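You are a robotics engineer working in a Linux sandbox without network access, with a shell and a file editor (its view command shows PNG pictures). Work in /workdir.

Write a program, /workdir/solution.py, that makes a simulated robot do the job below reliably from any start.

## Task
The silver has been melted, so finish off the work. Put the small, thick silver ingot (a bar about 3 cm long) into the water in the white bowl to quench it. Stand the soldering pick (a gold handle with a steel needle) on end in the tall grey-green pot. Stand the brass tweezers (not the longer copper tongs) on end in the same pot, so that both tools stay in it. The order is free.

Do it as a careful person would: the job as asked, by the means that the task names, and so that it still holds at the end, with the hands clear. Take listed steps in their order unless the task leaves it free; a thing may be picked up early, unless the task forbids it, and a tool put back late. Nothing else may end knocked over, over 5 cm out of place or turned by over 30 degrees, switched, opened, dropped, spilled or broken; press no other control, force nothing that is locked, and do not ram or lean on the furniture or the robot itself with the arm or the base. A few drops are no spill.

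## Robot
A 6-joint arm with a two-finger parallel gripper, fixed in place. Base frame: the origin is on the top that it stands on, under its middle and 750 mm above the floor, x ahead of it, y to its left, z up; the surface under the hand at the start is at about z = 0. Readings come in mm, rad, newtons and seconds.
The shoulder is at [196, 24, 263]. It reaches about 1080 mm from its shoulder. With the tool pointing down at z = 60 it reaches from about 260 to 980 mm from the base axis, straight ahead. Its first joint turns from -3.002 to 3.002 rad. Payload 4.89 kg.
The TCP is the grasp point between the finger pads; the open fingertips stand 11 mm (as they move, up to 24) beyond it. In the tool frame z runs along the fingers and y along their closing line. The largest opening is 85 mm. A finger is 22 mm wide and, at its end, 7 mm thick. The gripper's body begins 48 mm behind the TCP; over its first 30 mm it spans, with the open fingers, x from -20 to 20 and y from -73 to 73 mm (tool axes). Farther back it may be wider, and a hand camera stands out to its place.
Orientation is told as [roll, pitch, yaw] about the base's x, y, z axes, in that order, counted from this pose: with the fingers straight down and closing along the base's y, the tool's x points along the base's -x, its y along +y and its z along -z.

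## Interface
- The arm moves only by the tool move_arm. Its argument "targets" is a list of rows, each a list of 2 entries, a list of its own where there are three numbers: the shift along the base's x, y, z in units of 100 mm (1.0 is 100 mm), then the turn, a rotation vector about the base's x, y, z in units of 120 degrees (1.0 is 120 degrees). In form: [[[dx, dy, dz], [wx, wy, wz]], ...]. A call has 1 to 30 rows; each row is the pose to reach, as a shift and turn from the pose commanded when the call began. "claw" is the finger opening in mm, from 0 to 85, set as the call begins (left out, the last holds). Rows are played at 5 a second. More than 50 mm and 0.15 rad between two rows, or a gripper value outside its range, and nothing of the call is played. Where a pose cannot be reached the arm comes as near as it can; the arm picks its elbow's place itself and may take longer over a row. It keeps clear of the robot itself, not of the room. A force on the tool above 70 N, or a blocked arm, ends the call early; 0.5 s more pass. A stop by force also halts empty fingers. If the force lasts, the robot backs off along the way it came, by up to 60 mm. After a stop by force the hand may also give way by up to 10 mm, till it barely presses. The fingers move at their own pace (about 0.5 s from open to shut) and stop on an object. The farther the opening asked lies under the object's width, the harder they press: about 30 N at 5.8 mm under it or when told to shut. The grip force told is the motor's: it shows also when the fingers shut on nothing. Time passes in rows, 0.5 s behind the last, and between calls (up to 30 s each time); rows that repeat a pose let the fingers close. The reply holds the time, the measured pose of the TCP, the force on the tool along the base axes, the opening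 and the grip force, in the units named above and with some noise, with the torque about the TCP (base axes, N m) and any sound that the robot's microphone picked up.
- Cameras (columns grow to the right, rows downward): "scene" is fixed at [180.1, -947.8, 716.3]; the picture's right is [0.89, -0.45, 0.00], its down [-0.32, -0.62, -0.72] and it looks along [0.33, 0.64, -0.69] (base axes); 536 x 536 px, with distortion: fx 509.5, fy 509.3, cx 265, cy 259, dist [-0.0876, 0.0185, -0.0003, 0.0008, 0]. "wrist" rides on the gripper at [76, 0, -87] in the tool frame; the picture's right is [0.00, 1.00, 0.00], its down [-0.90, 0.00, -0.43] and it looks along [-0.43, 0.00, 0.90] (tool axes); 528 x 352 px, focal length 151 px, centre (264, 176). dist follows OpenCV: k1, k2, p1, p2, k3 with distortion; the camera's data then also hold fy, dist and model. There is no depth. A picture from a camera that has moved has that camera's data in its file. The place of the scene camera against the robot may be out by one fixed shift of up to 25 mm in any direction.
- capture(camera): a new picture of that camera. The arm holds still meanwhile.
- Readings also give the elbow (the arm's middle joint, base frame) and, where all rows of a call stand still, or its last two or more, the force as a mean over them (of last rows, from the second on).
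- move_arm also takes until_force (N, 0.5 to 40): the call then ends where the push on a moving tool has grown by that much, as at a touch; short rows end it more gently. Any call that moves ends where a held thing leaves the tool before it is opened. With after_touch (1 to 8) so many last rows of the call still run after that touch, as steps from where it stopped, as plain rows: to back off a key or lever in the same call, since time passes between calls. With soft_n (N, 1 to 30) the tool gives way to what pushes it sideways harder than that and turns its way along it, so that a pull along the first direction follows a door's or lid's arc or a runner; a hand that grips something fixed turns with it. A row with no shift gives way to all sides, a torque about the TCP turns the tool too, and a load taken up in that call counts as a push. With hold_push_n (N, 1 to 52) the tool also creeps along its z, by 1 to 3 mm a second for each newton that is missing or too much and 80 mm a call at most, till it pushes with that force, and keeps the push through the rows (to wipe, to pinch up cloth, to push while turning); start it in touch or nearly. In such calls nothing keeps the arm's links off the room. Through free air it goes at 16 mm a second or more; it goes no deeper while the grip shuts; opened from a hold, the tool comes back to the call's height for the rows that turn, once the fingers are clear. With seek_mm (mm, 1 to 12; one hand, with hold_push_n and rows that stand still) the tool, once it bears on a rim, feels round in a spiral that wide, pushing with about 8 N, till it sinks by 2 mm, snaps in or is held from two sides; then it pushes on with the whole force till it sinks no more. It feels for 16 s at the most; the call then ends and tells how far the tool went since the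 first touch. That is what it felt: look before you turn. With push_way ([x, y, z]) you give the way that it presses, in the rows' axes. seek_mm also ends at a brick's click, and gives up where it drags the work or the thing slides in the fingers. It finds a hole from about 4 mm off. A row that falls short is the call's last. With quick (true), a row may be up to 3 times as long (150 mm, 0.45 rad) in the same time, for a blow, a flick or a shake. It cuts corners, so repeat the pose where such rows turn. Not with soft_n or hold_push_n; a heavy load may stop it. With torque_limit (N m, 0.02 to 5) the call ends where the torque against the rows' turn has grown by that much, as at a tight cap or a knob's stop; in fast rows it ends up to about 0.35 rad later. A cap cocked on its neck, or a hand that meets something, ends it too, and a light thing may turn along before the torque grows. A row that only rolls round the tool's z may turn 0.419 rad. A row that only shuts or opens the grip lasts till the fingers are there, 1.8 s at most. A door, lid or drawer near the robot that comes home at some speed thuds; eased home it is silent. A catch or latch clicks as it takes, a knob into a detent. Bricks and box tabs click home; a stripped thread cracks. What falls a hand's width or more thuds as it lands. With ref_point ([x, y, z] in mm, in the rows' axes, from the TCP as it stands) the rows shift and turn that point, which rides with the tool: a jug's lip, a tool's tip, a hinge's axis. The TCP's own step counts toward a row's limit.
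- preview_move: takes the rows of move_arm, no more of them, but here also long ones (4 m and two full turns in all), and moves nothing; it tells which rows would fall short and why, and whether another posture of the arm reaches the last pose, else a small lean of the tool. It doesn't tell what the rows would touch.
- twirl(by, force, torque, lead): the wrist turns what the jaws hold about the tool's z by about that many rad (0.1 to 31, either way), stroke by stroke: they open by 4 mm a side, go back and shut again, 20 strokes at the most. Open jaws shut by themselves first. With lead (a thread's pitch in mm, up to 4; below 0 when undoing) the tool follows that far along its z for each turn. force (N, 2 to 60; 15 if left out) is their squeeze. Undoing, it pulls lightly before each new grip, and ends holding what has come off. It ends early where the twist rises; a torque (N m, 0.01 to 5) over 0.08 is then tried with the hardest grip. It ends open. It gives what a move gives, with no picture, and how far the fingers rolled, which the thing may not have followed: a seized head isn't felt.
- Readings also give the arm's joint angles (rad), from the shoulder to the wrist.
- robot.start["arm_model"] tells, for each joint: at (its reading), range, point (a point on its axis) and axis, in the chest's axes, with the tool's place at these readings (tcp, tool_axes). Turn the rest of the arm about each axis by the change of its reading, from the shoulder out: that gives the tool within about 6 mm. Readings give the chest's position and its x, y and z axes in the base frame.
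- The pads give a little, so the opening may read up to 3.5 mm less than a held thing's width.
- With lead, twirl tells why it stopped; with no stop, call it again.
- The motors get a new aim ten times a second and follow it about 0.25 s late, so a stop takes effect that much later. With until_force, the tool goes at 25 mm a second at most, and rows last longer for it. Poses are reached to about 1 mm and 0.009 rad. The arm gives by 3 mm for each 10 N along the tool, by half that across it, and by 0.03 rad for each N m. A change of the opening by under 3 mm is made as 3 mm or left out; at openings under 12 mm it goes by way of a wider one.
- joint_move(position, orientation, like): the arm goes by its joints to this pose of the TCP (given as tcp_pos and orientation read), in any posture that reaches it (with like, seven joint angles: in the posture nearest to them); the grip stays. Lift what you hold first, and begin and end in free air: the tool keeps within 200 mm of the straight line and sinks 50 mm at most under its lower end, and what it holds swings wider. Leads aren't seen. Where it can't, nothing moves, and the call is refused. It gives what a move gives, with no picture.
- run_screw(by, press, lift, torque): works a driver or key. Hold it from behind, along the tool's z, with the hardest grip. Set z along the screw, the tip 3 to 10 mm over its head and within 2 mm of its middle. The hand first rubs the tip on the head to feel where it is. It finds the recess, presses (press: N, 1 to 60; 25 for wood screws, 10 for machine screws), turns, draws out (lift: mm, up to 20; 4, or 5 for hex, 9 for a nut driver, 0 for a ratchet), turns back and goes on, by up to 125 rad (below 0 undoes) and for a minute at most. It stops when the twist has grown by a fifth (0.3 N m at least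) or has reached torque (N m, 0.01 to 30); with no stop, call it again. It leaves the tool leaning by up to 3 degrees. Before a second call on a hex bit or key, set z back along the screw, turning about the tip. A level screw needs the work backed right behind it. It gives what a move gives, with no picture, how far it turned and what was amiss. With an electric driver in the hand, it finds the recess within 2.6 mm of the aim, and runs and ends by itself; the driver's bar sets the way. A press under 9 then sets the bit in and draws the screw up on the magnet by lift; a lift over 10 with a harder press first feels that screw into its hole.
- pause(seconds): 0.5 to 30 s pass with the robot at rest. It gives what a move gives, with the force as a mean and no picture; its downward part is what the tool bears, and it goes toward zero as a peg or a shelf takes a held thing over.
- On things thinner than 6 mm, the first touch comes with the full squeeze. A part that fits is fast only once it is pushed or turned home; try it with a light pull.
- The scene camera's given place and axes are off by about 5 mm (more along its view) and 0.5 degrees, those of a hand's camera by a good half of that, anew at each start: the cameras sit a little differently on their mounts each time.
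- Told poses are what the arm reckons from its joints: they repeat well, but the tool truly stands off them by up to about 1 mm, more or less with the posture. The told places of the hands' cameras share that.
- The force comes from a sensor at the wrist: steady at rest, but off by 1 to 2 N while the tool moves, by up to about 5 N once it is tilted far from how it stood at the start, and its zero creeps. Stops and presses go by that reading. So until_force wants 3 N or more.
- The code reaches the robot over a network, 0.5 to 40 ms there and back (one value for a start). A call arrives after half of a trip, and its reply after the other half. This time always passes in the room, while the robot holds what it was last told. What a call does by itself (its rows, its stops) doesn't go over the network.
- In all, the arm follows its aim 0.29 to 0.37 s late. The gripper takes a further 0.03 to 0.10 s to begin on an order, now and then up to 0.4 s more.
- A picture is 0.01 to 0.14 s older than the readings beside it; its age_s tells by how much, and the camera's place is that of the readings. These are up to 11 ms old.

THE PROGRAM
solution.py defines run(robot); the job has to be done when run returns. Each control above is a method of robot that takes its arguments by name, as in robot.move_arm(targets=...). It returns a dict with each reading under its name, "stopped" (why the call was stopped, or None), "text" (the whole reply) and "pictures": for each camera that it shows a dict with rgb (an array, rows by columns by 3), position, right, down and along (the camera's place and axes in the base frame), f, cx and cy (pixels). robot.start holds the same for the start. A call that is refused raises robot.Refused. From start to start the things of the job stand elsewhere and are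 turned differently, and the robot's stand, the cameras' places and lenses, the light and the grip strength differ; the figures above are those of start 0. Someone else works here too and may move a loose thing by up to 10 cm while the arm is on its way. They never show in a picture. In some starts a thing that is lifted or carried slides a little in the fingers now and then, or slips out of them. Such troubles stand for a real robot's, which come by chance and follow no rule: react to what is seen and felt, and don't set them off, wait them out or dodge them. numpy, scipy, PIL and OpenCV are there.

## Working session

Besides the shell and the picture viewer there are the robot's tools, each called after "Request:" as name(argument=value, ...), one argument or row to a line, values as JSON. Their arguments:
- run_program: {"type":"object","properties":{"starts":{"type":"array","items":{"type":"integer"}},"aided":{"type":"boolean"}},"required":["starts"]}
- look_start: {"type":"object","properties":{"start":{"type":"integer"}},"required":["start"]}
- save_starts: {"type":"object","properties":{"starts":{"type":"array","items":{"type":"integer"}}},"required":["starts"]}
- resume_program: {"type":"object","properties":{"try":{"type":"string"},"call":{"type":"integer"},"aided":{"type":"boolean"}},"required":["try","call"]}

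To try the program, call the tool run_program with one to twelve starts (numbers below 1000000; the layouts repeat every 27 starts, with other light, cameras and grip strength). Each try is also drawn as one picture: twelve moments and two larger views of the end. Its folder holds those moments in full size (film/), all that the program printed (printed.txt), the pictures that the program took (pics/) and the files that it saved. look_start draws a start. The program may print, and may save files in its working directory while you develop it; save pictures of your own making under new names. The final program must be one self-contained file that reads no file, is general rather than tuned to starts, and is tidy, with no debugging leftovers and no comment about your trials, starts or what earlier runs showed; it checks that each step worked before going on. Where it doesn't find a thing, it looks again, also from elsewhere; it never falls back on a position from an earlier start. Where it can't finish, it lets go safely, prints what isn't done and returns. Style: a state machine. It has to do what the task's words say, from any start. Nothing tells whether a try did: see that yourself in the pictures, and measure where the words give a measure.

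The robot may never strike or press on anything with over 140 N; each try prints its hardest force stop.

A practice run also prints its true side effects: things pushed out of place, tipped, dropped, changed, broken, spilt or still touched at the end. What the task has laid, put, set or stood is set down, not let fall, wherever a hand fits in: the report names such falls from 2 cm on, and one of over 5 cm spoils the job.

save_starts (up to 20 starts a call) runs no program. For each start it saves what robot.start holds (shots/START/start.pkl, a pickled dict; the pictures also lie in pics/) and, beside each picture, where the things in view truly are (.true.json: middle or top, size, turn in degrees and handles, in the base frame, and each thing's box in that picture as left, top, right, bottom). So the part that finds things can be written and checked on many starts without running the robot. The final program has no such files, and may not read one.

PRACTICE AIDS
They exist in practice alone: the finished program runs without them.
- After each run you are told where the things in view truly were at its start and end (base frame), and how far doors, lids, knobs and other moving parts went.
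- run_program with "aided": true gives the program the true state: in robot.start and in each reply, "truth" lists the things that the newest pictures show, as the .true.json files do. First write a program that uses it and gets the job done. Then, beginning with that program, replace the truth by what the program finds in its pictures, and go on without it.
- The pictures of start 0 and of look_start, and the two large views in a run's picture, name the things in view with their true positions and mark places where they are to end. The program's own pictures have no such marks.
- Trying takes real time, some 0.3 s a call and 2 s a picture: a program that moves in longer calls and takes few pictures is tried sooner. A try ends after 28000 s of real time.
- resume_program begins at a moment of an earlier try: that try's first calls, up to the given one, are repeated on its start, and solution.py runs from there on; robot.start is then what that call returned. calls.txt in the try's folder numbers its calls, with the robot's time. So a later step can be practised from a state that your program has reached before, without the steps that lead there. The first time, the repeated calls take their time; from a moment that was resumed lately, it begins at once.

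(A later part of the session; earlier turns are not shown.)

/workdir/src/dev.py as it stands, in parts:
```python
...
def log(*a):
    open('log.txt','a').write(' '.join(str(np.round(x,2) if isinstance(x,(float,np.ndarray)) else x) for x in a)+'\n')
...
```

Request:
run_program(
  starts=[4,13,16,1,2,3,5,6],
  aided=true,
)

```text
start 4: the program ran to its end; ended at 224 s after 141 calls; force stops 0; side effects: none; picture: runs/013_start4/film.png
truly, at the start (base frame, mm): silver ingot middle [530.0, -640.0, 26.0], turned 0.0 degrees; quench bowl middle [658.0, -576.0, 23.0], turned 96.0 degrees; soldering pick middle [373.0, -516.0, 4.0], turned 133.0 degrees; brush pot middle [497.0, -557.0, 43.0], turned -79.0 degrees; brass tweezers middle [329.0, -510.0, 5.0], turned 136.0 degrees; third hand swivel middle [279.0, -340.0, 68.0], turned to 0.0 degrees (shut -80.0, open 80.0); third hand arm middle [249.0, -360.0, 69.0], turned to 0.0 degrees (shut -25.0, open 50.0); third hand jaw middle [211.0, -370.0, 76.0], turned to -0.0 degrees (shut 0.0, open 10.0); third hand stand middle [278.0, -340.0, 31.0], turned 0.0 degrees; steel heat shield middle [305.0, -239.0, 35.0], turned 0.0 degrees; lilac case lid middle [453.0, -222.0, 72.0], turned to -0.0 degrees (shut 0.0, open 105.0); silver star plate middle [374.0, -464.0, 0.0], turned 0.0 degrees; brass tweezers arm middle [323.0, -511.0, 5.0], turned to -0.0 degrees (shut 0.0, open 4.0); lilac case middle [453.0, -222.0, 34.0], turned 0.0 degrees; silver star plate middle [406.0, -486.0, 0.0], turned 0.0 degrees; silver star plate middle [435.0, -480.0, 0.0], turned 0.0 degrees
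truly, at the end (base frame, mm): quench bowl middle [658.0, -576.0, 23.0], turned 96.0 degrees; soldering pick middle [514.0, -568.0, 83.0], turned -56.0 degrees; brush pot middle [497.0, -557.0, 43.0], turned -79.0 degrees; brass tweezers middle [502.0, -562.0, 63.0], turned 132.0 degrees; brass tweezers arm middle [498.0, -564.0, 60.0], turned to -0.0 degrees (shut 0.0, open 4.0); torch igniter button middle [625.0, -365.0, 147.0], slid to -0.0 (shut 0.0, open 5.0); torch gas knob middle [650.0, -365.0, 125.0], turned to 0.0 degrees (shut 0.0, open 120.0); charcoal block middle [530.0, -640.0, 10.0], turned 0.0 degrees; butane blowtorch middle [609.0, -365.0, 72.0], turned 0.0 degrees; fourth silver bezel strip bend middle [409.0, -592.0, 2.0], turned to 0.0 degrees (shut 0.0, open 80.0); silver star plate middle [435.0, -480.0, 0.0], turned 0.0 degrees; third silver bezel strip bend middle [396.0, -598.0, 1.0], turned to 0.0 degrees (shut 0.0, open 80.0); silver star plate middle [406.0, -486.0, 0.0], turned 0.0 degrees; second silver bezel strip bend middle [380.0, -605.0, 0.0], turned to 0.0 degrees (shut 0.0, open 80.0); first silver bezel strip bend middle [364.0, -614.0, 0.0], turned to 0.0 degrees (shut 0.0, open 80.0); silver star plate middle [374.0, -464.0, 0.0], turned 0.0 degrees
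truly, parts that move: third hand swivel turns from -80 (shut) to 80 (open) degrees: 0 at the start, 0 to 0 on the way, 0 at the end; third hand arm turns from -25 (shut) to 50 (open) degrees: 0 at the start, 0 to 0 on the way, 0 at the end; third hand jaw turns from 0 (shut) to 10 (open) degrees: -0 at the start, -0 to -0 on the way, -0 at the end; lilac case lid turns from 0 (shut) to 105 (open) degrees: -0 at the start, -0 to -0 on the way, -0 at the end; brass tweezers arm turns from 0 (shut) to 4 (open) degrees: -0 at the start, -0 to 0.8 on the way, -0 at the end; torch igniter button slides from 0 (shut) to 5 (open) mm: -0 at the start, -0 to -0 on the way, -0 at the end; torch gas knob turns from 0 (shut) to 120 (open) degrees: 0 at the start, 0 to 0 on the way, 0 at the end; fourth silver bezel strip bend turns from 0 (shut) to 80 (open) degrees: 0 at the start, 0 to 0 on the way, 0 at the end

start 13: the program ran to its end; ended at 248 s after 142 calls; force stops 0; side effects: none; picture: runs/013_start13/film.png
truly, at the start (base frame, mm): silver ingot middle [530.0, -640.0, 26.0], turned 0.0 degrees; quench bowl middle [666.0, -653.0, 23.0], turned 171.0 degrees; soldering pick middle [373.0, -516.0, 4.0], turned 133.0 degrees; brush pot middle [554.0, -457.0, 43.0], turned 62.0 degrees; brass tweezers middle [329.0, -510.0, 5.0], turned 136.0 degrees; lilac case lid middle [453.0, -222.0, 72.0], turned to -0.0 degrees (shut 0.0, open 105.0); lilac case middle [453.0, -222.0, 34.0], turned 0.0 degrees; torch igniter button middle [625.0, -365.0, 147.0], slid to -0.0 (shut 0.0, open 5.0); steel heat shield middle [305.0, -239.0, 35.0], turned 0.0 degrees; torch gas knob middle [650.0, -365.0, 125.0], turned to 0.0 degrees (shut 0.0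, open 120.0); third hand swivel middle [279.0, -340.0, 68.0], turned to 0.0 degrees (shut -80.0, open 80.0); butane blowtorch middle [609.0, -365.0, 72.0], turned 0.0 degrees; butane can middle [750.0, -180.0, 83.0], turned 0.0 degrees; third hand arm middle [249.0, -360.0, 69.0], turned to 0.0 degrees (shut -25.0, open 50.0); third hand stand middle [278.0, -340.0, 31.0], turned 0.0 degrees; third hand jaw middle [211.0, -370.0, 76.0], turned to -0.0 degrees (shut 0.0, open 10.0)
truly, at the end (base frame, mm): quench bowl middle [666.0, -653.0, 23.0], turned 171.0 degrees; soldering pick middle [566.0, -471.0, 80.0], turned -22.0 degrees; brush pot middle [554.0, -457.0, 43.0], turned 62.0 degrees; brass tweezers middle [561.0, -459.0, 63.0], turned 153.0 degrees; torch igniter button middle [625.0, -365.0, 147.0], slid to -0.0 (shut 0.0, open 5.0); torch gas knob middle [650.0, -365.0, 125.0], turned to 0.0 degrees (shut 0.0, open 120.0); brass tweezers arm middle [558.0, -462.0, 60.0], turned to -0.0 degrees (shut 0.0, open 4.0); butane blowtorch middle [609.0, -365.0, 72.0], turned 0.0 degrees; narrow silver ring middle [730.0, -435.0, 7.0], turned 0.0 degrees; wide silver ring middle [730.0, -390.0, 10.0], turned 0.0 degrees; silver star plate middle [435.0, -480.0, 0.0], turned 0.0 degrees; blackened silver ring middle [762.0, -440.0, 8.0], turned 0.0 degrees; lilac case lid middle [453.0, -222.0, 72.0], turned to -0.0 degrees (shut 0.0, open 105.0); silver star plate middle [406.0, -486.0, 0.0], turned 0.0 degrees; felt tray middle [780.0, -410.0, 6.0], turned 0.0 degrees; charcoal block middle [530.0, -640.0, 10.0], turned 0.0 degrees
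truly, parts that move: lilac case lid turns from 0 (shut) to 105 (open) degrees: -0 at the start, -0 to -0 on the way, -0 at the end; torch igniter button slides from 0 (shut) to 5 (open) mm: -0 at the start, -0 to -0 on the way, -0 at the end; torch gas knob turns from 0 (shut) to 120 (open) degrees: 0 at the start, 0 to 0 on the way, 0 at the end; third hand swivel turns from -80 (shut) to 80 (open) degrees: 0 at the start, 0 to 0 on the way, 0 at the end; third hand arm turns from -25 (shut) to 50 (open) degrees: 0 at the start, 0 to 0 on the way, 0 at the end; third hand jaw turns from 0 (shut) to 10 (open) degrees: -0 at the start, -0 to -0 on the way, -0 at the end; fourth silver bezel strip bend turns from 0 (shut) to 80 (open) degrees: 0 at the start, 0 to 0 on the way, 0 at the end; third silver bezel strip bend turns from 0 (shut) to 80 (open) degrees: 0 at the start, 0 to 0 on the way, 0 at the end

start 16: the program ran to its end; ended at 251 s after 158 calls; force stops 0; side effects: none; picture: runs/013_start16/film.png
truly, at the start (base frame, mm): silver ingot middle [480.0, -640.0, 26.0], turned 0.0 degrees; quench bowl middle [560.0, -538.0, 23.0], turned 11.0 degrees; soldering pick middle [323.0, -516.0, 4.0], turned 133.0 degrees; brush pot middle [421.0, -560.0, 43.0], turned 13.0 degrees; brass tweezers middle [279.0, -510.0, 5.0], turned 136.0 degrees; soldering block middle [44.0, -542.0, 36.0], turned 21.0 degrees; steel stake middle [-85.0, -612.0, 55.0], turned 0.0 degrees; soldering board middle [35.0, -499.0, 22.0], turned 0.0 degrees; clear pot middle [-43.0, -618.0, 39.0], turned 0.0 degrees; wire rack middle [23.0, -507.0, 7.0], turned 0.0 degrees; third hand jaw middle [161.0, -370.0, 76.0], turned to -0.0 degrees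 (shut 0.0, open 10.0); third hand arm middle [199.0, -360.0, 69.0], turned to 0.0 degrees (shut -25.0, open 50.0); third hand swivel middle [229.0, -340.0, 68.0], turned to 0.0 degrees (shut -80.0, open 80.0); flux dish middle [0.0, -270.0, 10.0], turned 0.0 degrees; copper tongs middle [-239.0, -555.0, 6.0], turned 90.0 degrees; copper tongs arm middle [-254.0, -549.0, 6.0], turned to -0.0 degrees (shut 0.0, open 9.0)
truly, at the end (base frame, mm): quench bowl middle [560.0, -538.0, 23.0], turned 11.0 degrees; soldering pick middle [437.0, -572.0, 82.0], turned -18.0 degrees; brush pot middle [421.0, -560.0, 43.0], turned 13.0 degrees; brass tweezers middle [430.0, -560.0, 64.0], turned 156.0 degrees; brass tweezers arm middle [426.0, -563.0, 60.0], turned to -0.0 degrees (shut 0.0, open 4.0); torch igniter button middle [575.0, -365.0, 147.0], slid to -0.0 (shut 0.0, open 5.0); torch gas knob middle [600.0, -365.0, 125.0], turned to 0.0 degrees (shut 0.0, open 120.0); silver star plate middle [385.0, -480.0, 0.0], turned 0.0 degrees; charcoal block middle [480.0, -641.0, 10.0], turned 0.0 degrees; silver star plate middle [356.0, -486.0, 0.0], turned 0.0 degrees; fourth silver bezel strip bend middle [359.0, -592.0, 2.0], turned to 0.0 degrees (shut 0.0, open 80.0); butane blowtorch middle [559.0, -365.0, 72.0], turned 0.0 degrees; third silver bezel strip bend middle [346.0, -598.0, 1.0], turned to 0.0 degrees (shut 0.0, open 80.0); second silver bezel strip bend middle [330.0, -605.0, 0.0], turned to 0.0 degrees (shut 0.0, open 80.0); silver star plate middle [324.0, -464.0, 0.0], turned 0.0 degrees; first silver bezel strip bend middle [314.0, -614.0, 0.0], turned to 0.0 degrees (shut 0.0, open 80.0)
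truly, parts that move: third hand jaw turns from 0 (shut) to 10 (open) degrees: -0 at the start, -0 to -0 on the way, -0 at the end; third hand arm turns from -25 (shut) to 50 (open) degrees: 0 at the start, 0 to 0 on the way, 0 at the end; third hand swivel turns from -80 (shut) to 80 (open) degrees: 0 at the start, 0 to 0 on the way, 0 at the end; copper tongs arm turns from 0 (shut) to 9 (open) degrees: -0 at the start, -0 to -0 on the way, -0 at the end; torch igniter button slides from 0 (shut) to 5 (open) mm: -0 at the start, -0 to -0 on the way, -0 at the end; torch gas knob turns from 0 (shut) to 120 (open) degrees: 0 at the start, 0 to 0 on the way, 0 at the end; lilac case lid turns from 0 (shut) to 105 (open) degrees: -0 at the start, -0 to -0 on the way, -0 at the end; fourth silver bezel strip bend turns from 0 (shut) to 80 (open) degrees: 0 at the start, 0 to 0 on the way, 0 at the end

start 1: the program ran to its end; ended at 229 s after 142 calls; force stops 0; side effects: none; picture: runs/013_start1/film.png
truly, at the start (base frame, mm): silver ingot middle [480.0, -640.0, 26.0], turned 0.0 degrees; quench bowl middle [653.0, -627.0, 23.0], turned -111.0 degrees; soldering pick middle [323.0, -516.0, 4.0], turned 133.0 degrees; brush pot middle [493.0, -474.0, 43.0], turned -138.0 degrees; brass tweezers middle [279.0, -510.0, 5.0], turned 136.0 degrees; torch igniter button middle [575.0, -365.0, 147.0], slid to -0.0 (shut 0.0, open 5.0); torch gas knob middle [600.0, -365.0, 125.0], turned to 0.0 degrees (shut 0.0, open 120.0); butane blowtorch middle [559.0, -365.0, 72.0], turned 0.0 degrees; butane can middle [700.0, -180.0, 83.0], turned 0.0 degrees; lilac case lid middle [403.0, -222.0, 72.0], turned to -0.0 degrees (shut 0.0, open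 105.0); lilac case middle [403.0, -222.0, 34.0], turned 0.0 degrees; wide silver ring middle [680.0, -390.0, 10.0], turned 0.0 degrees; ring cone middle [800.0, -200.0, 39.0], turned 0.0 degrees; narrow silver ring middle [680.0, -435.0, 7.0], turned 0.0 degrees; felt tray middle [730.0, -410.0, 6.0], turned 0.0 degrees; blackened silver ring middle [712.0, -440.0, 8.0], turned 0.0 degrees
truly, at the end (base frame, mm): quench bowl middle [653.0, -627.0, 23.0], turned -111.0 degrees; soldering pick middle [504.0, -490.0, 83.0], turned -31.0 degrees; brush pot middle [493.0, -474.0, 43.0], turned -139.0 degrees; brass tweezers middle [501.0, -476.0, 64.0], turned 140.0 degrees; torch igniter button middle [575.0, -365.0, 147.0], slid to -0.0 (shut 0.0, open 5.0); torch gas knob middle [600.0, -365.0, 125.0], turned to 0.0 degrees (shut 0.0, open 120.0); brass tweezers arm middle [497.0, -479.0, 60.0], turned to -0.0 degrees (shut 0.0, open 4.0); butane blowtorch middle [559.0, -365.0, 72.0], turned 0.0 degrees; silver star plate middle [385.0, -480.0, 0.0], turned 0.0 degrees; narrow silver ring middle [680.0, -435.0, 7.0], turned 0.0 degrees; wide silver ring middle [680.0, -390.0, 10.0], turned 0.0 degrees; silver star plate middle [356.0, -486.0, 0.0], turned 0.0 degrees; blackened silver ring middle [712.0, -440.0, 8.0], turned 0.0 degrees; charcoal block middle [480.0, -640.0, 10.0], turned 0.0 degrees; lilac case lid middle [403.0, -222.0, 72.0], turned to -0.0 degrees (shut 0.0, open 105.0); silver star plate middle [324.0, -464.0, 0.0], turned 0.0 degrees
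truly, parts that move: torch igniter button slides from 0 (shut) to 5 (open) mm: -0 at the start, -0 to -0 on the way, -0 at the end; torch gas knob turns from 0 (shut) to 120 (open) degrees: 0 at the start, 0 to 0 on the way, 0 at the end; lilac case lid turns from 0 (shut) to 105 (open) degrees: -0 at the start, -0 to -0 on the way, -0 at the end; second silver bezel strip bend turns from 0 (shut) to 80 (open) degrees: 0 at the start, 0 to 0 on the way, 0 at the end; brass tweezers arm turns from 0 (shut) to 4 (open) degrees: -0 at the start, -0 to 3.5 on the way, -0 at the end; first silver bezel strip bend turns from 0 (shut) to 80 (open) degrees: 0 at the start, 0 to 0 on the way, 0 at the end; third hand swivel turns from -80 (shut) to 80 (open) degrees: 0 at the start, 0 to 0 on the way, 0 at the end; first long silver wire bend turns from 0 (shut) to 80 (open) degrees: -0 at the start, -0 to -0 on the way, -0 at the end

start 2: the program ran to its end; ended at 233 s after 142 calls; force stops 0; side effects: none; picture: runs/013_start2/film.png
truly, at the start (base frame, mm): silver ingot middle [430.0, -640.0, 26.0], turned 0.0 degrees; quench bowl middle [467.0, -482.0, 23.0], turned 4.0 degrees; soldering pick middle [273.0, -516.0, 4.0], turned 133.0 degrees; brush pot middle [313.0, -339.0, 43.0], turned -105.0 degrees; brass tweezers middle [229.0, -510.0, 5.0], turned 136.0 degrees; third hand jaw middle [111.0, -370.0, 76.0], turned to -0.0 degrees (shut 0.0, open 10.0); third hand arm middle [149.0, -360.0, 69.0], turned to 0.0 degrees (shut -25.0, open 50.0); third hand swivel middle [179.0, -340.0, 68.0], turned to 0.0 degrees (shut -80.0, open 80.0); soldering block middle [-6.0, -542.0, 36.0], turned 21.0 degrees; soldering board middle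 [-15.0, -499.0, 22.0], turned 0.0 degrees; third hand stand middle [178.0, -340.0, 31.0], turned 0.0 degrees; brass tweezers arm middle [223.0, -511.0, 5.0], turned to -0.0 degrees (shut 0.0, open 4.0); wire rack middle [-27.0, -507.0, 7.0], turned 0.0 degrees; silver star plate middle [274.0, -464.0, 0.0], turned 0.0 degrees; long silver offcut middle [219.0, -570.0, 0.0], turned 0.0 degrees; silver star plate middle [306.0, -486.0, 0.0], turned 0.0 degrees
truly, at the end (base frame, mm): quench bowl middle [467.0, -482.0, 23.0], turned 4.0 degrees; soldering pick middle [331.0, -346.0, 82.0], turned 0.0 degrees; brush pot middle [313.0, -339.0, 43.0], turned -106.0 degrees; brass tweezers middle [321.0, -336.0, 63.0], turned 178.0 degrees; brass tweezers arm middle [319.0, -341.0, 60.0], turned to -0.0 degrees (shut 0.0, open 4.0); lilac case lid middle [353.0, -222.0, 72.0], turned to -0.0 degrees (shut 0.0, open 105.0); torch igniter button middle [525.0, -365.0, 147.0], slid to -0.0 (shut 0.0, open 5.0); third hand swivel middle [179.0, -340.0, 68.0], turned to 0.0 degrees (shut -80.0, open 80.0); lilac case middle [353.0, -222.0, 34.0], turned 0.0 degrees; steel heat shield middle [205.0, -239.0, 35.0], turned 0.0 degrees; torch gas knob middle [550.0, -365.0, 125.0], turned to 0.0 degrees (shut 0.0, open 120.0); third hand arm middle [149.0, -360.0, 69.0], turned to 0.0 degrees (shut -25.0, open 50.0); butane blowtorch middle [509.0, -365.0, 72.0], turned 0.0 degrees; third hand stand middle [178.0, -340.0, 31.0], turned 0.0 degrees; third hand jaw middle [111.0, -370.0, 76.0], turned to -0.0 degrees (shut 0.0, open 10.0); silver star plate middle [274.0, -464.0, 0.0], turned 0.0 degrees
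truly, parts that move: third hand jaw turns from 0 (shut) to 10 (open) degrees: -0 at the start, -0 to -0 on the way, -0 at the end; third hand arm turns from -25 (shut) to 50 (open) degrees: 0 at the start, 0 to 0 on the way, 0 at the end; third hand swivel turns from -80 (shut) to 80 (open) degrees: 0 at the start, 0 to 0 on the way, 0 at the end; brass tweezers arm turns from 0 (shut) to 4 (open) degrees: -0 at the start, -0 to 0.3 on the way, -0 at the end; torch igniter button slides from 0 (shut) to 5 (open) mm: -0 at the start, -0 to -0 on the way, -0 at the end; torch gas knob turns from 0 (shut) to 120 (open) degrees: 0 at the start, 0 to 0 on the way, 0 at the end; lilac case lid turns from 0 (shut) to 105 (open) degrees: -0 at the start, -0 to -0 on the way, -0 at the end; first silver bezel strip bend turns from 0 (shut) to 80 (open) degrees: 0 at the start, 0 to 0 on the way, 0 at the end

start 3: the program ran to its end; ended at 229 s after 142 calls; force stops 0; side effects: none; picture: runs/013_start3/film.png
truly, at the start (base frame, mm): silver ingot middle [480.0, -640.0, 26.0], turned 0.0 degrees; quench bowl middle [501.0, -500.0, 23.0], turned -46.0 degrees; soldering pick middle [323.0, -516.0, 4.0], turned 133.0 degrees; brush pot middle [436.0, -355.0, 43.0], turned -93.0 degrees; brass tweezers middle [279.0, -510.0, 5.0], turned 136.0 degrees; torch igniter button middle [575.0, -365.0, 147.0], slid to -0.0 (shut 0.0, open 5.0); lilac case lid middle [403.0, -222.0, 72.0], turned to -0.0 degrees (shut 0.0, open 105.0); torch gas knob middle [600.0, -365.0, 125.0], turned to 0.0 degrees (shut 0.0, open 120.0); third hand swivel middle [229.0, -340.0, 68.0], turned to 0.0 degrees (shut -80.0, open 80.0); lilac case middle [403.0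, -222.0, 34.0], turned 0.0 degrees; butane blowtorch middle [559.0, -365.0, 72.0], turned 0.0 degrees; steel heat shield middle [255.0, -239.0, 35.0], turned 0.0 degrees; third hand arm middle [199.0, -360.0, 69.0], turned to 0.0 degrees (shut -25.0, open 50.0); third hand jaw middle [161.0, -370.0, 76.0], turned to -0.0 degrees (shut 0.0, open 10.0); third hand stand middle [228.0, -340.0, 31.0], turned 0.0 degrees; silver star plate middle [324.0, -464.0, 0.0], turned 0.0 degrees
truly, at the end (base frame, mm): quench bowl middle [501.0, -500.0, 23.0], turned -46.0 degrees; soldering pick middle [455.0, -357.0, 82.0], turned 15.0 degrees; brush pot middle [436.0, -355.0, 43.0], turned -93.0 degrees; brass tweezers middle [443.0, -350.0, 64.0], turned -172.0 degrees; torch igniter button middle [575.0, -365.0, 147.0], slid to -0.0 (shut 0.0, open 5.0); brass tweezers arm middle [442.0, -355.0, 60.0], turned to -0.0 degrees (shut 0.0, open 4.0); torch gas knob middle [600.0, -365.0, 125.0], turned to 0.0 degrees (shut 0.0, open 120.0); lilac case lid middle [403.0, -222.0, 72.0], turned to -0.0 degrees (shut 0.0, open 105.0); butane blowtorch middle [559.0, -365.0, 72.0], turned 0.0 degrees; lilac case middle [403.0, -222.0, 34.0], turned 0.0 degrees; third hand swivel middle [229.0, -340.0, 68.0], turned to 0.0 degrees (shut -80.0, open 80.0); steel heat shield middle [255.0, -239.0, 35.0], turned 0.0 degrees; silver star plate middle [385.0, -480.0, 0.0], turned 0.0 degrees; third hand arm middle [199.0, -360.0, 69.0], turned to 0.0 degrees (shut -25.0, open 50.0); silver star plate middle [324.0, -464.0, 0.0], turned 0.0 degrees; silver star plate middle [356.0, -486.0, 0.0], turned 0.0 degrees
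truly, parts that move: torch igniter button slides from 0 (shut) to 5 (open) mm: -0 at the start, -0 to -0 on the way, -0 at the end; lilac case lid turns from 0 (shut) to 105 (open) degrees: -0 at the start, -0 to -0 on the way, -0 at the end; torch gas knob turns from 0 (shut) to 120 (open) degrees: 0 at the start, 0 to 0 on the way, 0 at the end; third hand swivel turns from -80 (shut) to 80 (open) degrees: 0 at the start, 0 to 0 on the way, 0 at the end; third hand arm turns from -25 (shut) to 50 (open) degrees: 0 at the start, 0 to 0 on the way, 0 at the end; third hand jaw turns from 0 (shut) to 10 (open) degrees: -0 at the start, -0 to -0 on the way, -0 at the end; fourth silver bezel strip bend turns from 0 (shut) to 80 (open) degrees: 0 at the start, 0 to 0 on the way, 0 at the end; brass tweezers arm turns from 0 (shut) to 4 (open) degrees: -0 at the start, -0 to -0 on the way, -0 at the end

start 5: the program ran to its end; ended at 231 s after 141 calls; force stops 0; side effects: none; picture: runs/013_start5/film.png
truly, at the start (base frame, mm): silver ingot middle [480.0, -640.0, 26.0], turned 0.0 degrees; quench bowl middle [548.0, -534.0, 23.0], turned 68.0 degrees; soldering pick middle [323.0, -516.0, 4.0], turned 133.0 degrees; brush pot middle [429.0, -499.0, 43.0], turned 108.0 degrees; brass tweezers middle [279.0, -510.0, 5.0], turned 136.0 degrees; torch igniter button middle [575.0, -365.0, 147.0], slid to -0.0 (shut 0.0, open 5.0); torch gas knob middle [600.0, -365.0, 125.0], turned to 0.0 degrees (shut 0.0, open 120.0); lilac case lid middle [403.0, -222.0, 72.0], turned to -0.0 degrees (shut 0.0, open 105.0); butane can middle [700.0, -180.0, 83.0], turned 0.0 degrees; butane blowtorch middle [559.0, -365.0, 72.0], turned 0.0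 degrees; lilac case middle [403.0, -222.0, 34.0], turned 0.0 degrees; steel heat shield middle [255.0, -239.0, 35.0], turned 0.0 degrees; ring cone middle [800.0, -200.0, 39.0], turned 0.0 degrees; wide silver ring middle [680.0, -390.0, 10.0], turned 0.0 degrees; third hand swivel middle [229.0, -340.0, 68.0], turned to 0.0 degrees (shut -80.0, open 80.0)
truly, at the end (base frame, mm): quench bowl middle [548.0, -534.0, 23.0], turned 68.0 degrees; soldering pick middle [448.0, -507.0, 83.0], turned -52.0 degrees; brush pot middle [429.0, -500.0, 43.0], turned 108.0 degrees; brass tweezers middle [436.0, -503.0, 64.0], turned 137.0 degrees; brass tweezers arm middle [432.0, -505.0, 61.0], turned to -0.0 degrees (shut 0.0, open 4.0); torch igniter button middle [575.0, -365.0, 147.0], slid to -0.0 (shut 0.0, open 5.0); torch gas knob middle [600.0, -365.0, 125.0], turned to 0.0 degrees (shut 0.0, open 120.0); butane blowtorch middle [559.0, -365.0, 72.0], turned 0.0 degrees; silver star plate middle [385.0, -480.0, 0.0], turned 0.0 degrees; silver star plate middle [356.0, -486.0, 0.0], turned 0.0 degrees; charcoal block middle [480.0, -640.0, 10.0], turned 0.0 degrees; fourth silver bezel strip bend middle [359.0, -592.0, 2.0], turned to 0.0 degrees (shut 0.0, open 80.0); silver star plate middle [324.0, -464.0, 0.0], turned 0.0 degrees; third silver bezel strip bend middle [346.0, -598.0, 1.0], turned to 0.0 degrees (shut 0.0, open 80.0); second silver bezel strip bend middle [330.0, -605.0, 0.0], turned to 0.0 degrees (shut 0.0, open 80.0); first silver bezel strip bend middle [314.0, -614.0, 0.0], turned to 0.0 degrees (shut 0.0, open 80.0)
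truly, parts that move: torch igniter button slides from 0 (shut) to 5 (open) mm: -0 at the start, -0 to -0 on the way, -0 at the end; torch gas knob turns from 0 (shut) to 120 (open) degrees: 0 at the start, 0 to 0 on the way, 0 at the end; lilac case lid turns from 0 (shut) to 105 (open) degrees: -0 at the start, -0 to -0 on the way, -0 at the end; third hand swivel turns from -80 (shut) to 80 (open) degrees: 0 at the start, 0 to 0 on the way, 0 at the end; fourth silver bezel strip bend turns from 0 (shut) to 80 (open) degrees: 0 at the start, 0 to 0 on the way, 0 at the end; third silver bezel strip bend turns from 0 (shut) to 80 (open) degrees: 0 at the start, 0 to 0 on the way, 0 at the end; brass tweezers arm turns from 0 (shut) to 4 (open) degrees: -0 at the start, -0 to -0 on the way, -0 at the end; second silver bezel strip bend turns from 0 (shut) to 80 (open) degrees: 0 at the start, 0 to 0 on the way, 0 at the end

start 6: the program ran to its end; ended at 247 s after 142 calls; force stops 0; side effects: none; picture: runs/013_start6/film.png
truly, at the start (base frame, mm): silver ingot middle [480.0, -640.0, 26.0], turned 0.0 degrees; quench bowl middle [609.0, -560.0, 23.0], turned 69.0 degrees; soldering pick middle [323.0, -516.0, 4.0], turned 133.0 degrees; brush pot middle [487.0, -468.0, 43.0], turned -24.0 degrees; brass tweezers middle [279.0, -510.0, 5.0], turned 136.0 degrees; torch igniter button middle [575.0, -365.0, 147.0], slid to -0.0 (shut 0.0, open 5.0); torch gas knob middle [600.0, -365.0, 125.0], turned to 0.0 degrees (shut 0.0, open 120.0); butane blowtorch middle [559.0, -365.0, 72.0], turned 0.0 degrees; lilac case lid middle [403.0, -222.0, 72.0], turned to -0.0 degrees (shut 0.0, open 105.0); third hand swivel middle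 [229.0, -340.0, 68.0], turned to 0.0 degrees (shut -80.0, open 80.0); silver star plate middle [385.0, -480.0, 0.0], turned 0.0 degrees; silver star plate middle [356.0, -486.0, 0.0], turned 0.0 degrees; silver star plate middle [324.0, -464.0, 0.0], turned 0.0 degrees; third hand arm middle [199.0, -360.0, 69.0], turned to 0.0 degrees (shut -25.0, open 50.0); third hand jaw middle [161.0, -370.0, 76.0], turned to -0.0 degrees (shut 0.0, open 10.0); brass tweezers arm middle [273.0, -511.0, 5.0], turned to -0.0 degrees (shut 0.0, open 4.0)
truly, at the end (base frame, mm): quench bowl middle [609.0, -560.0, 23.0], turned 69.0 degrees; soldering pick middle [498.0, -484.0, 82.0], turned -31.0 degrees; brush pot middle [487.0, -468.0, 43.0], turned -24.0 degrees; brass tweezers middle [495.0, -470.0, 63.0], turned 141.0 degrees; torch igniter button middle [575.0, -365.0, 147.0], slid to -0.0 (shut 0.0, open 5.0); torch gas knob middle [600.0, -365.0, 125.0], turned to 0.0 degrees (shut 0.0, open 120.0); brass tweezers arm middle [491.0, -472.0, 60.0], turned to -0.0 degrees (shut 0.0, open 4.0); butane blowtorch middle [559.0, -365.0, 72.0], turned 0.0 degrees; silver star plate middle [385.0, -480.0, 0.0], turned 0.0 degrees; narrow silver ring middle [680.0, -435.0, 7.0], turned 0.0 degrees; wide silver ring middle [680.0, -390.0, 10.0], turned 0.0 degrees; silver star plate middle [356.0, -486.0, 0.0], turned 0.0 degrees; lilac case lid middle [403.0, -222.0, 72.0], turned to -0.0 degrees (shut 0.0, open 105.0); blackened silver ring middle [712.0, -440.0, 8.0], turned 0.0 degrees; charcoal block middle [480.0, -640.0, 10.0], turned 0.0 degrees; silver star plate middle [324.0, -464.0, 0.0], turned 0.0 degrees
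truly, parts that move: torch igniter button slides from 0 (shut) to 5 (open) mm: -0 at the start, -0 to -0 on the way, -0 at the end; torch gas knob turns from 0 (shut) to 120 (open) degrees: 0 at the start, 0 to 0 on the way, 0 at the end; lilac case lid turns from 0 (shut) to 105 (open) degrees: -0 at the start, -0 to -0 on the way, -0 at the end; third hand swivel turns from -80 (shut) to 80 (open) degrees: 0 at the start, 0 to 0 on the way, 0 at the end; third hand arm turns from -25 (shut) to 50 (open) degrees: 0 at the start, 0 to 0 on the way, 0 at the end; third hand jaw turns from 0 (shut) to 10 (open) degrees: -0 at the start, -0 to -0 on the way, -0 at the end; brass tweezers arm turns from 0 (shut) to 4 (open) degrees: -0 at the start, -0 to -0 on the way, -0 at the end; first silver bezel strip bend turns from 0 (shut) to 80 (open) degrees: 0 at the start, 0 to 0 on the way, 0 at the end
```

```bash
cd /workdir; cat > tmp/brief.sh <<'E'
for d in "$@"; do echo "== $d $(grep ^END $d/log.txt)"; grep "SETBACK\|left the\|Error\|sound\|heard\|LAY_ASIDE\|confirm False" $d/log.txt | sed 's/   */ /g' | cut -c1-170; grep "found\|confirm True" $d/log.txt | awk '{for(i=1;i<=NF;i++) if($i=="err"){ if($(i+2)^2>64||$(i+4)^2>12||$(i-1)<0.62) print}}' | sed 's/   */ /g' | cut -c1-130; echo "   clear" $(grep -o "clear [0-9]*" $d/log.txt | cut -d' ' -f2); done
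E
bash tmp/brief.sh runs/013*
```

```text
== runs/013_start1 END [(True, 0), (True, 0), (True, 0)] t 229.4 calls 142 pics 39 cpu 50
   clear 30 26 30 28 30 10
== runs/013_start13 END [(True, 0), (True, 0), (True, 0)] t 248.2 calls 142 pics 39 cpu 62
 found white bowl [ 663.82 -652.73 46. ] 0.58 err al 2.2 ac 0.1 z 23
 confirm True [ 663.32 -653.73 46. ] 0.53 err al 2.5 ac 1.1 z 23
   clear 30 23 30 30 30 9
== runs/013_start16 END [(True, 0), (True, 0), (True, 0)] t 251.3 calls 158 pics 45 cpu 56
   clear 15 30 22 30 30 10
== runs/013_start2 END [(True, 0), (True, 0), (True, 0)] t 232.5 calls 142 pics 39 cpu 48
 confirm True [ 316.4 -340.08 85. ] 0.65 err al 0.2 ac 3.6 z 42
 confirm True [ 309.9 -338.08 85. ] 0.58 err al -0.0 ac -3.2 z 42
   clear 30 30 30 23 30 9
== runs/013_start3 END [(True, 0), (True, 0), (True, 0)] t 228.7 calls 142 pics 39 cpu 50
   clear 30 30 30 20 30 10
== runs/013_start4 END [(True, 0), (True, 0), (True, 0)] t 223.7 calls 141 pics 39 cpu 50
   clear 30 25 6 30 30 9
== runs/013_start5 END [(True, 0), (True, 0), (True, 0)] t 230.8 calls 141 pics 39 cpu 52
   clear 30 22 24 30 30 9
== runs/013_start6 END [(True, 0), (True, 0), (True, 0)] t 246.9 calls 142 pics 39 cpu 58
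 confirm True [ 605.42 -558.17 46. ] 0.7 err al 0.4 ac 4.0 z 23
 confirm True [ 484.42 -466.67 85. ] 0.58 err al -2.9 ac 0.2 z 42
   clear 30 26 30 30 30 10
```

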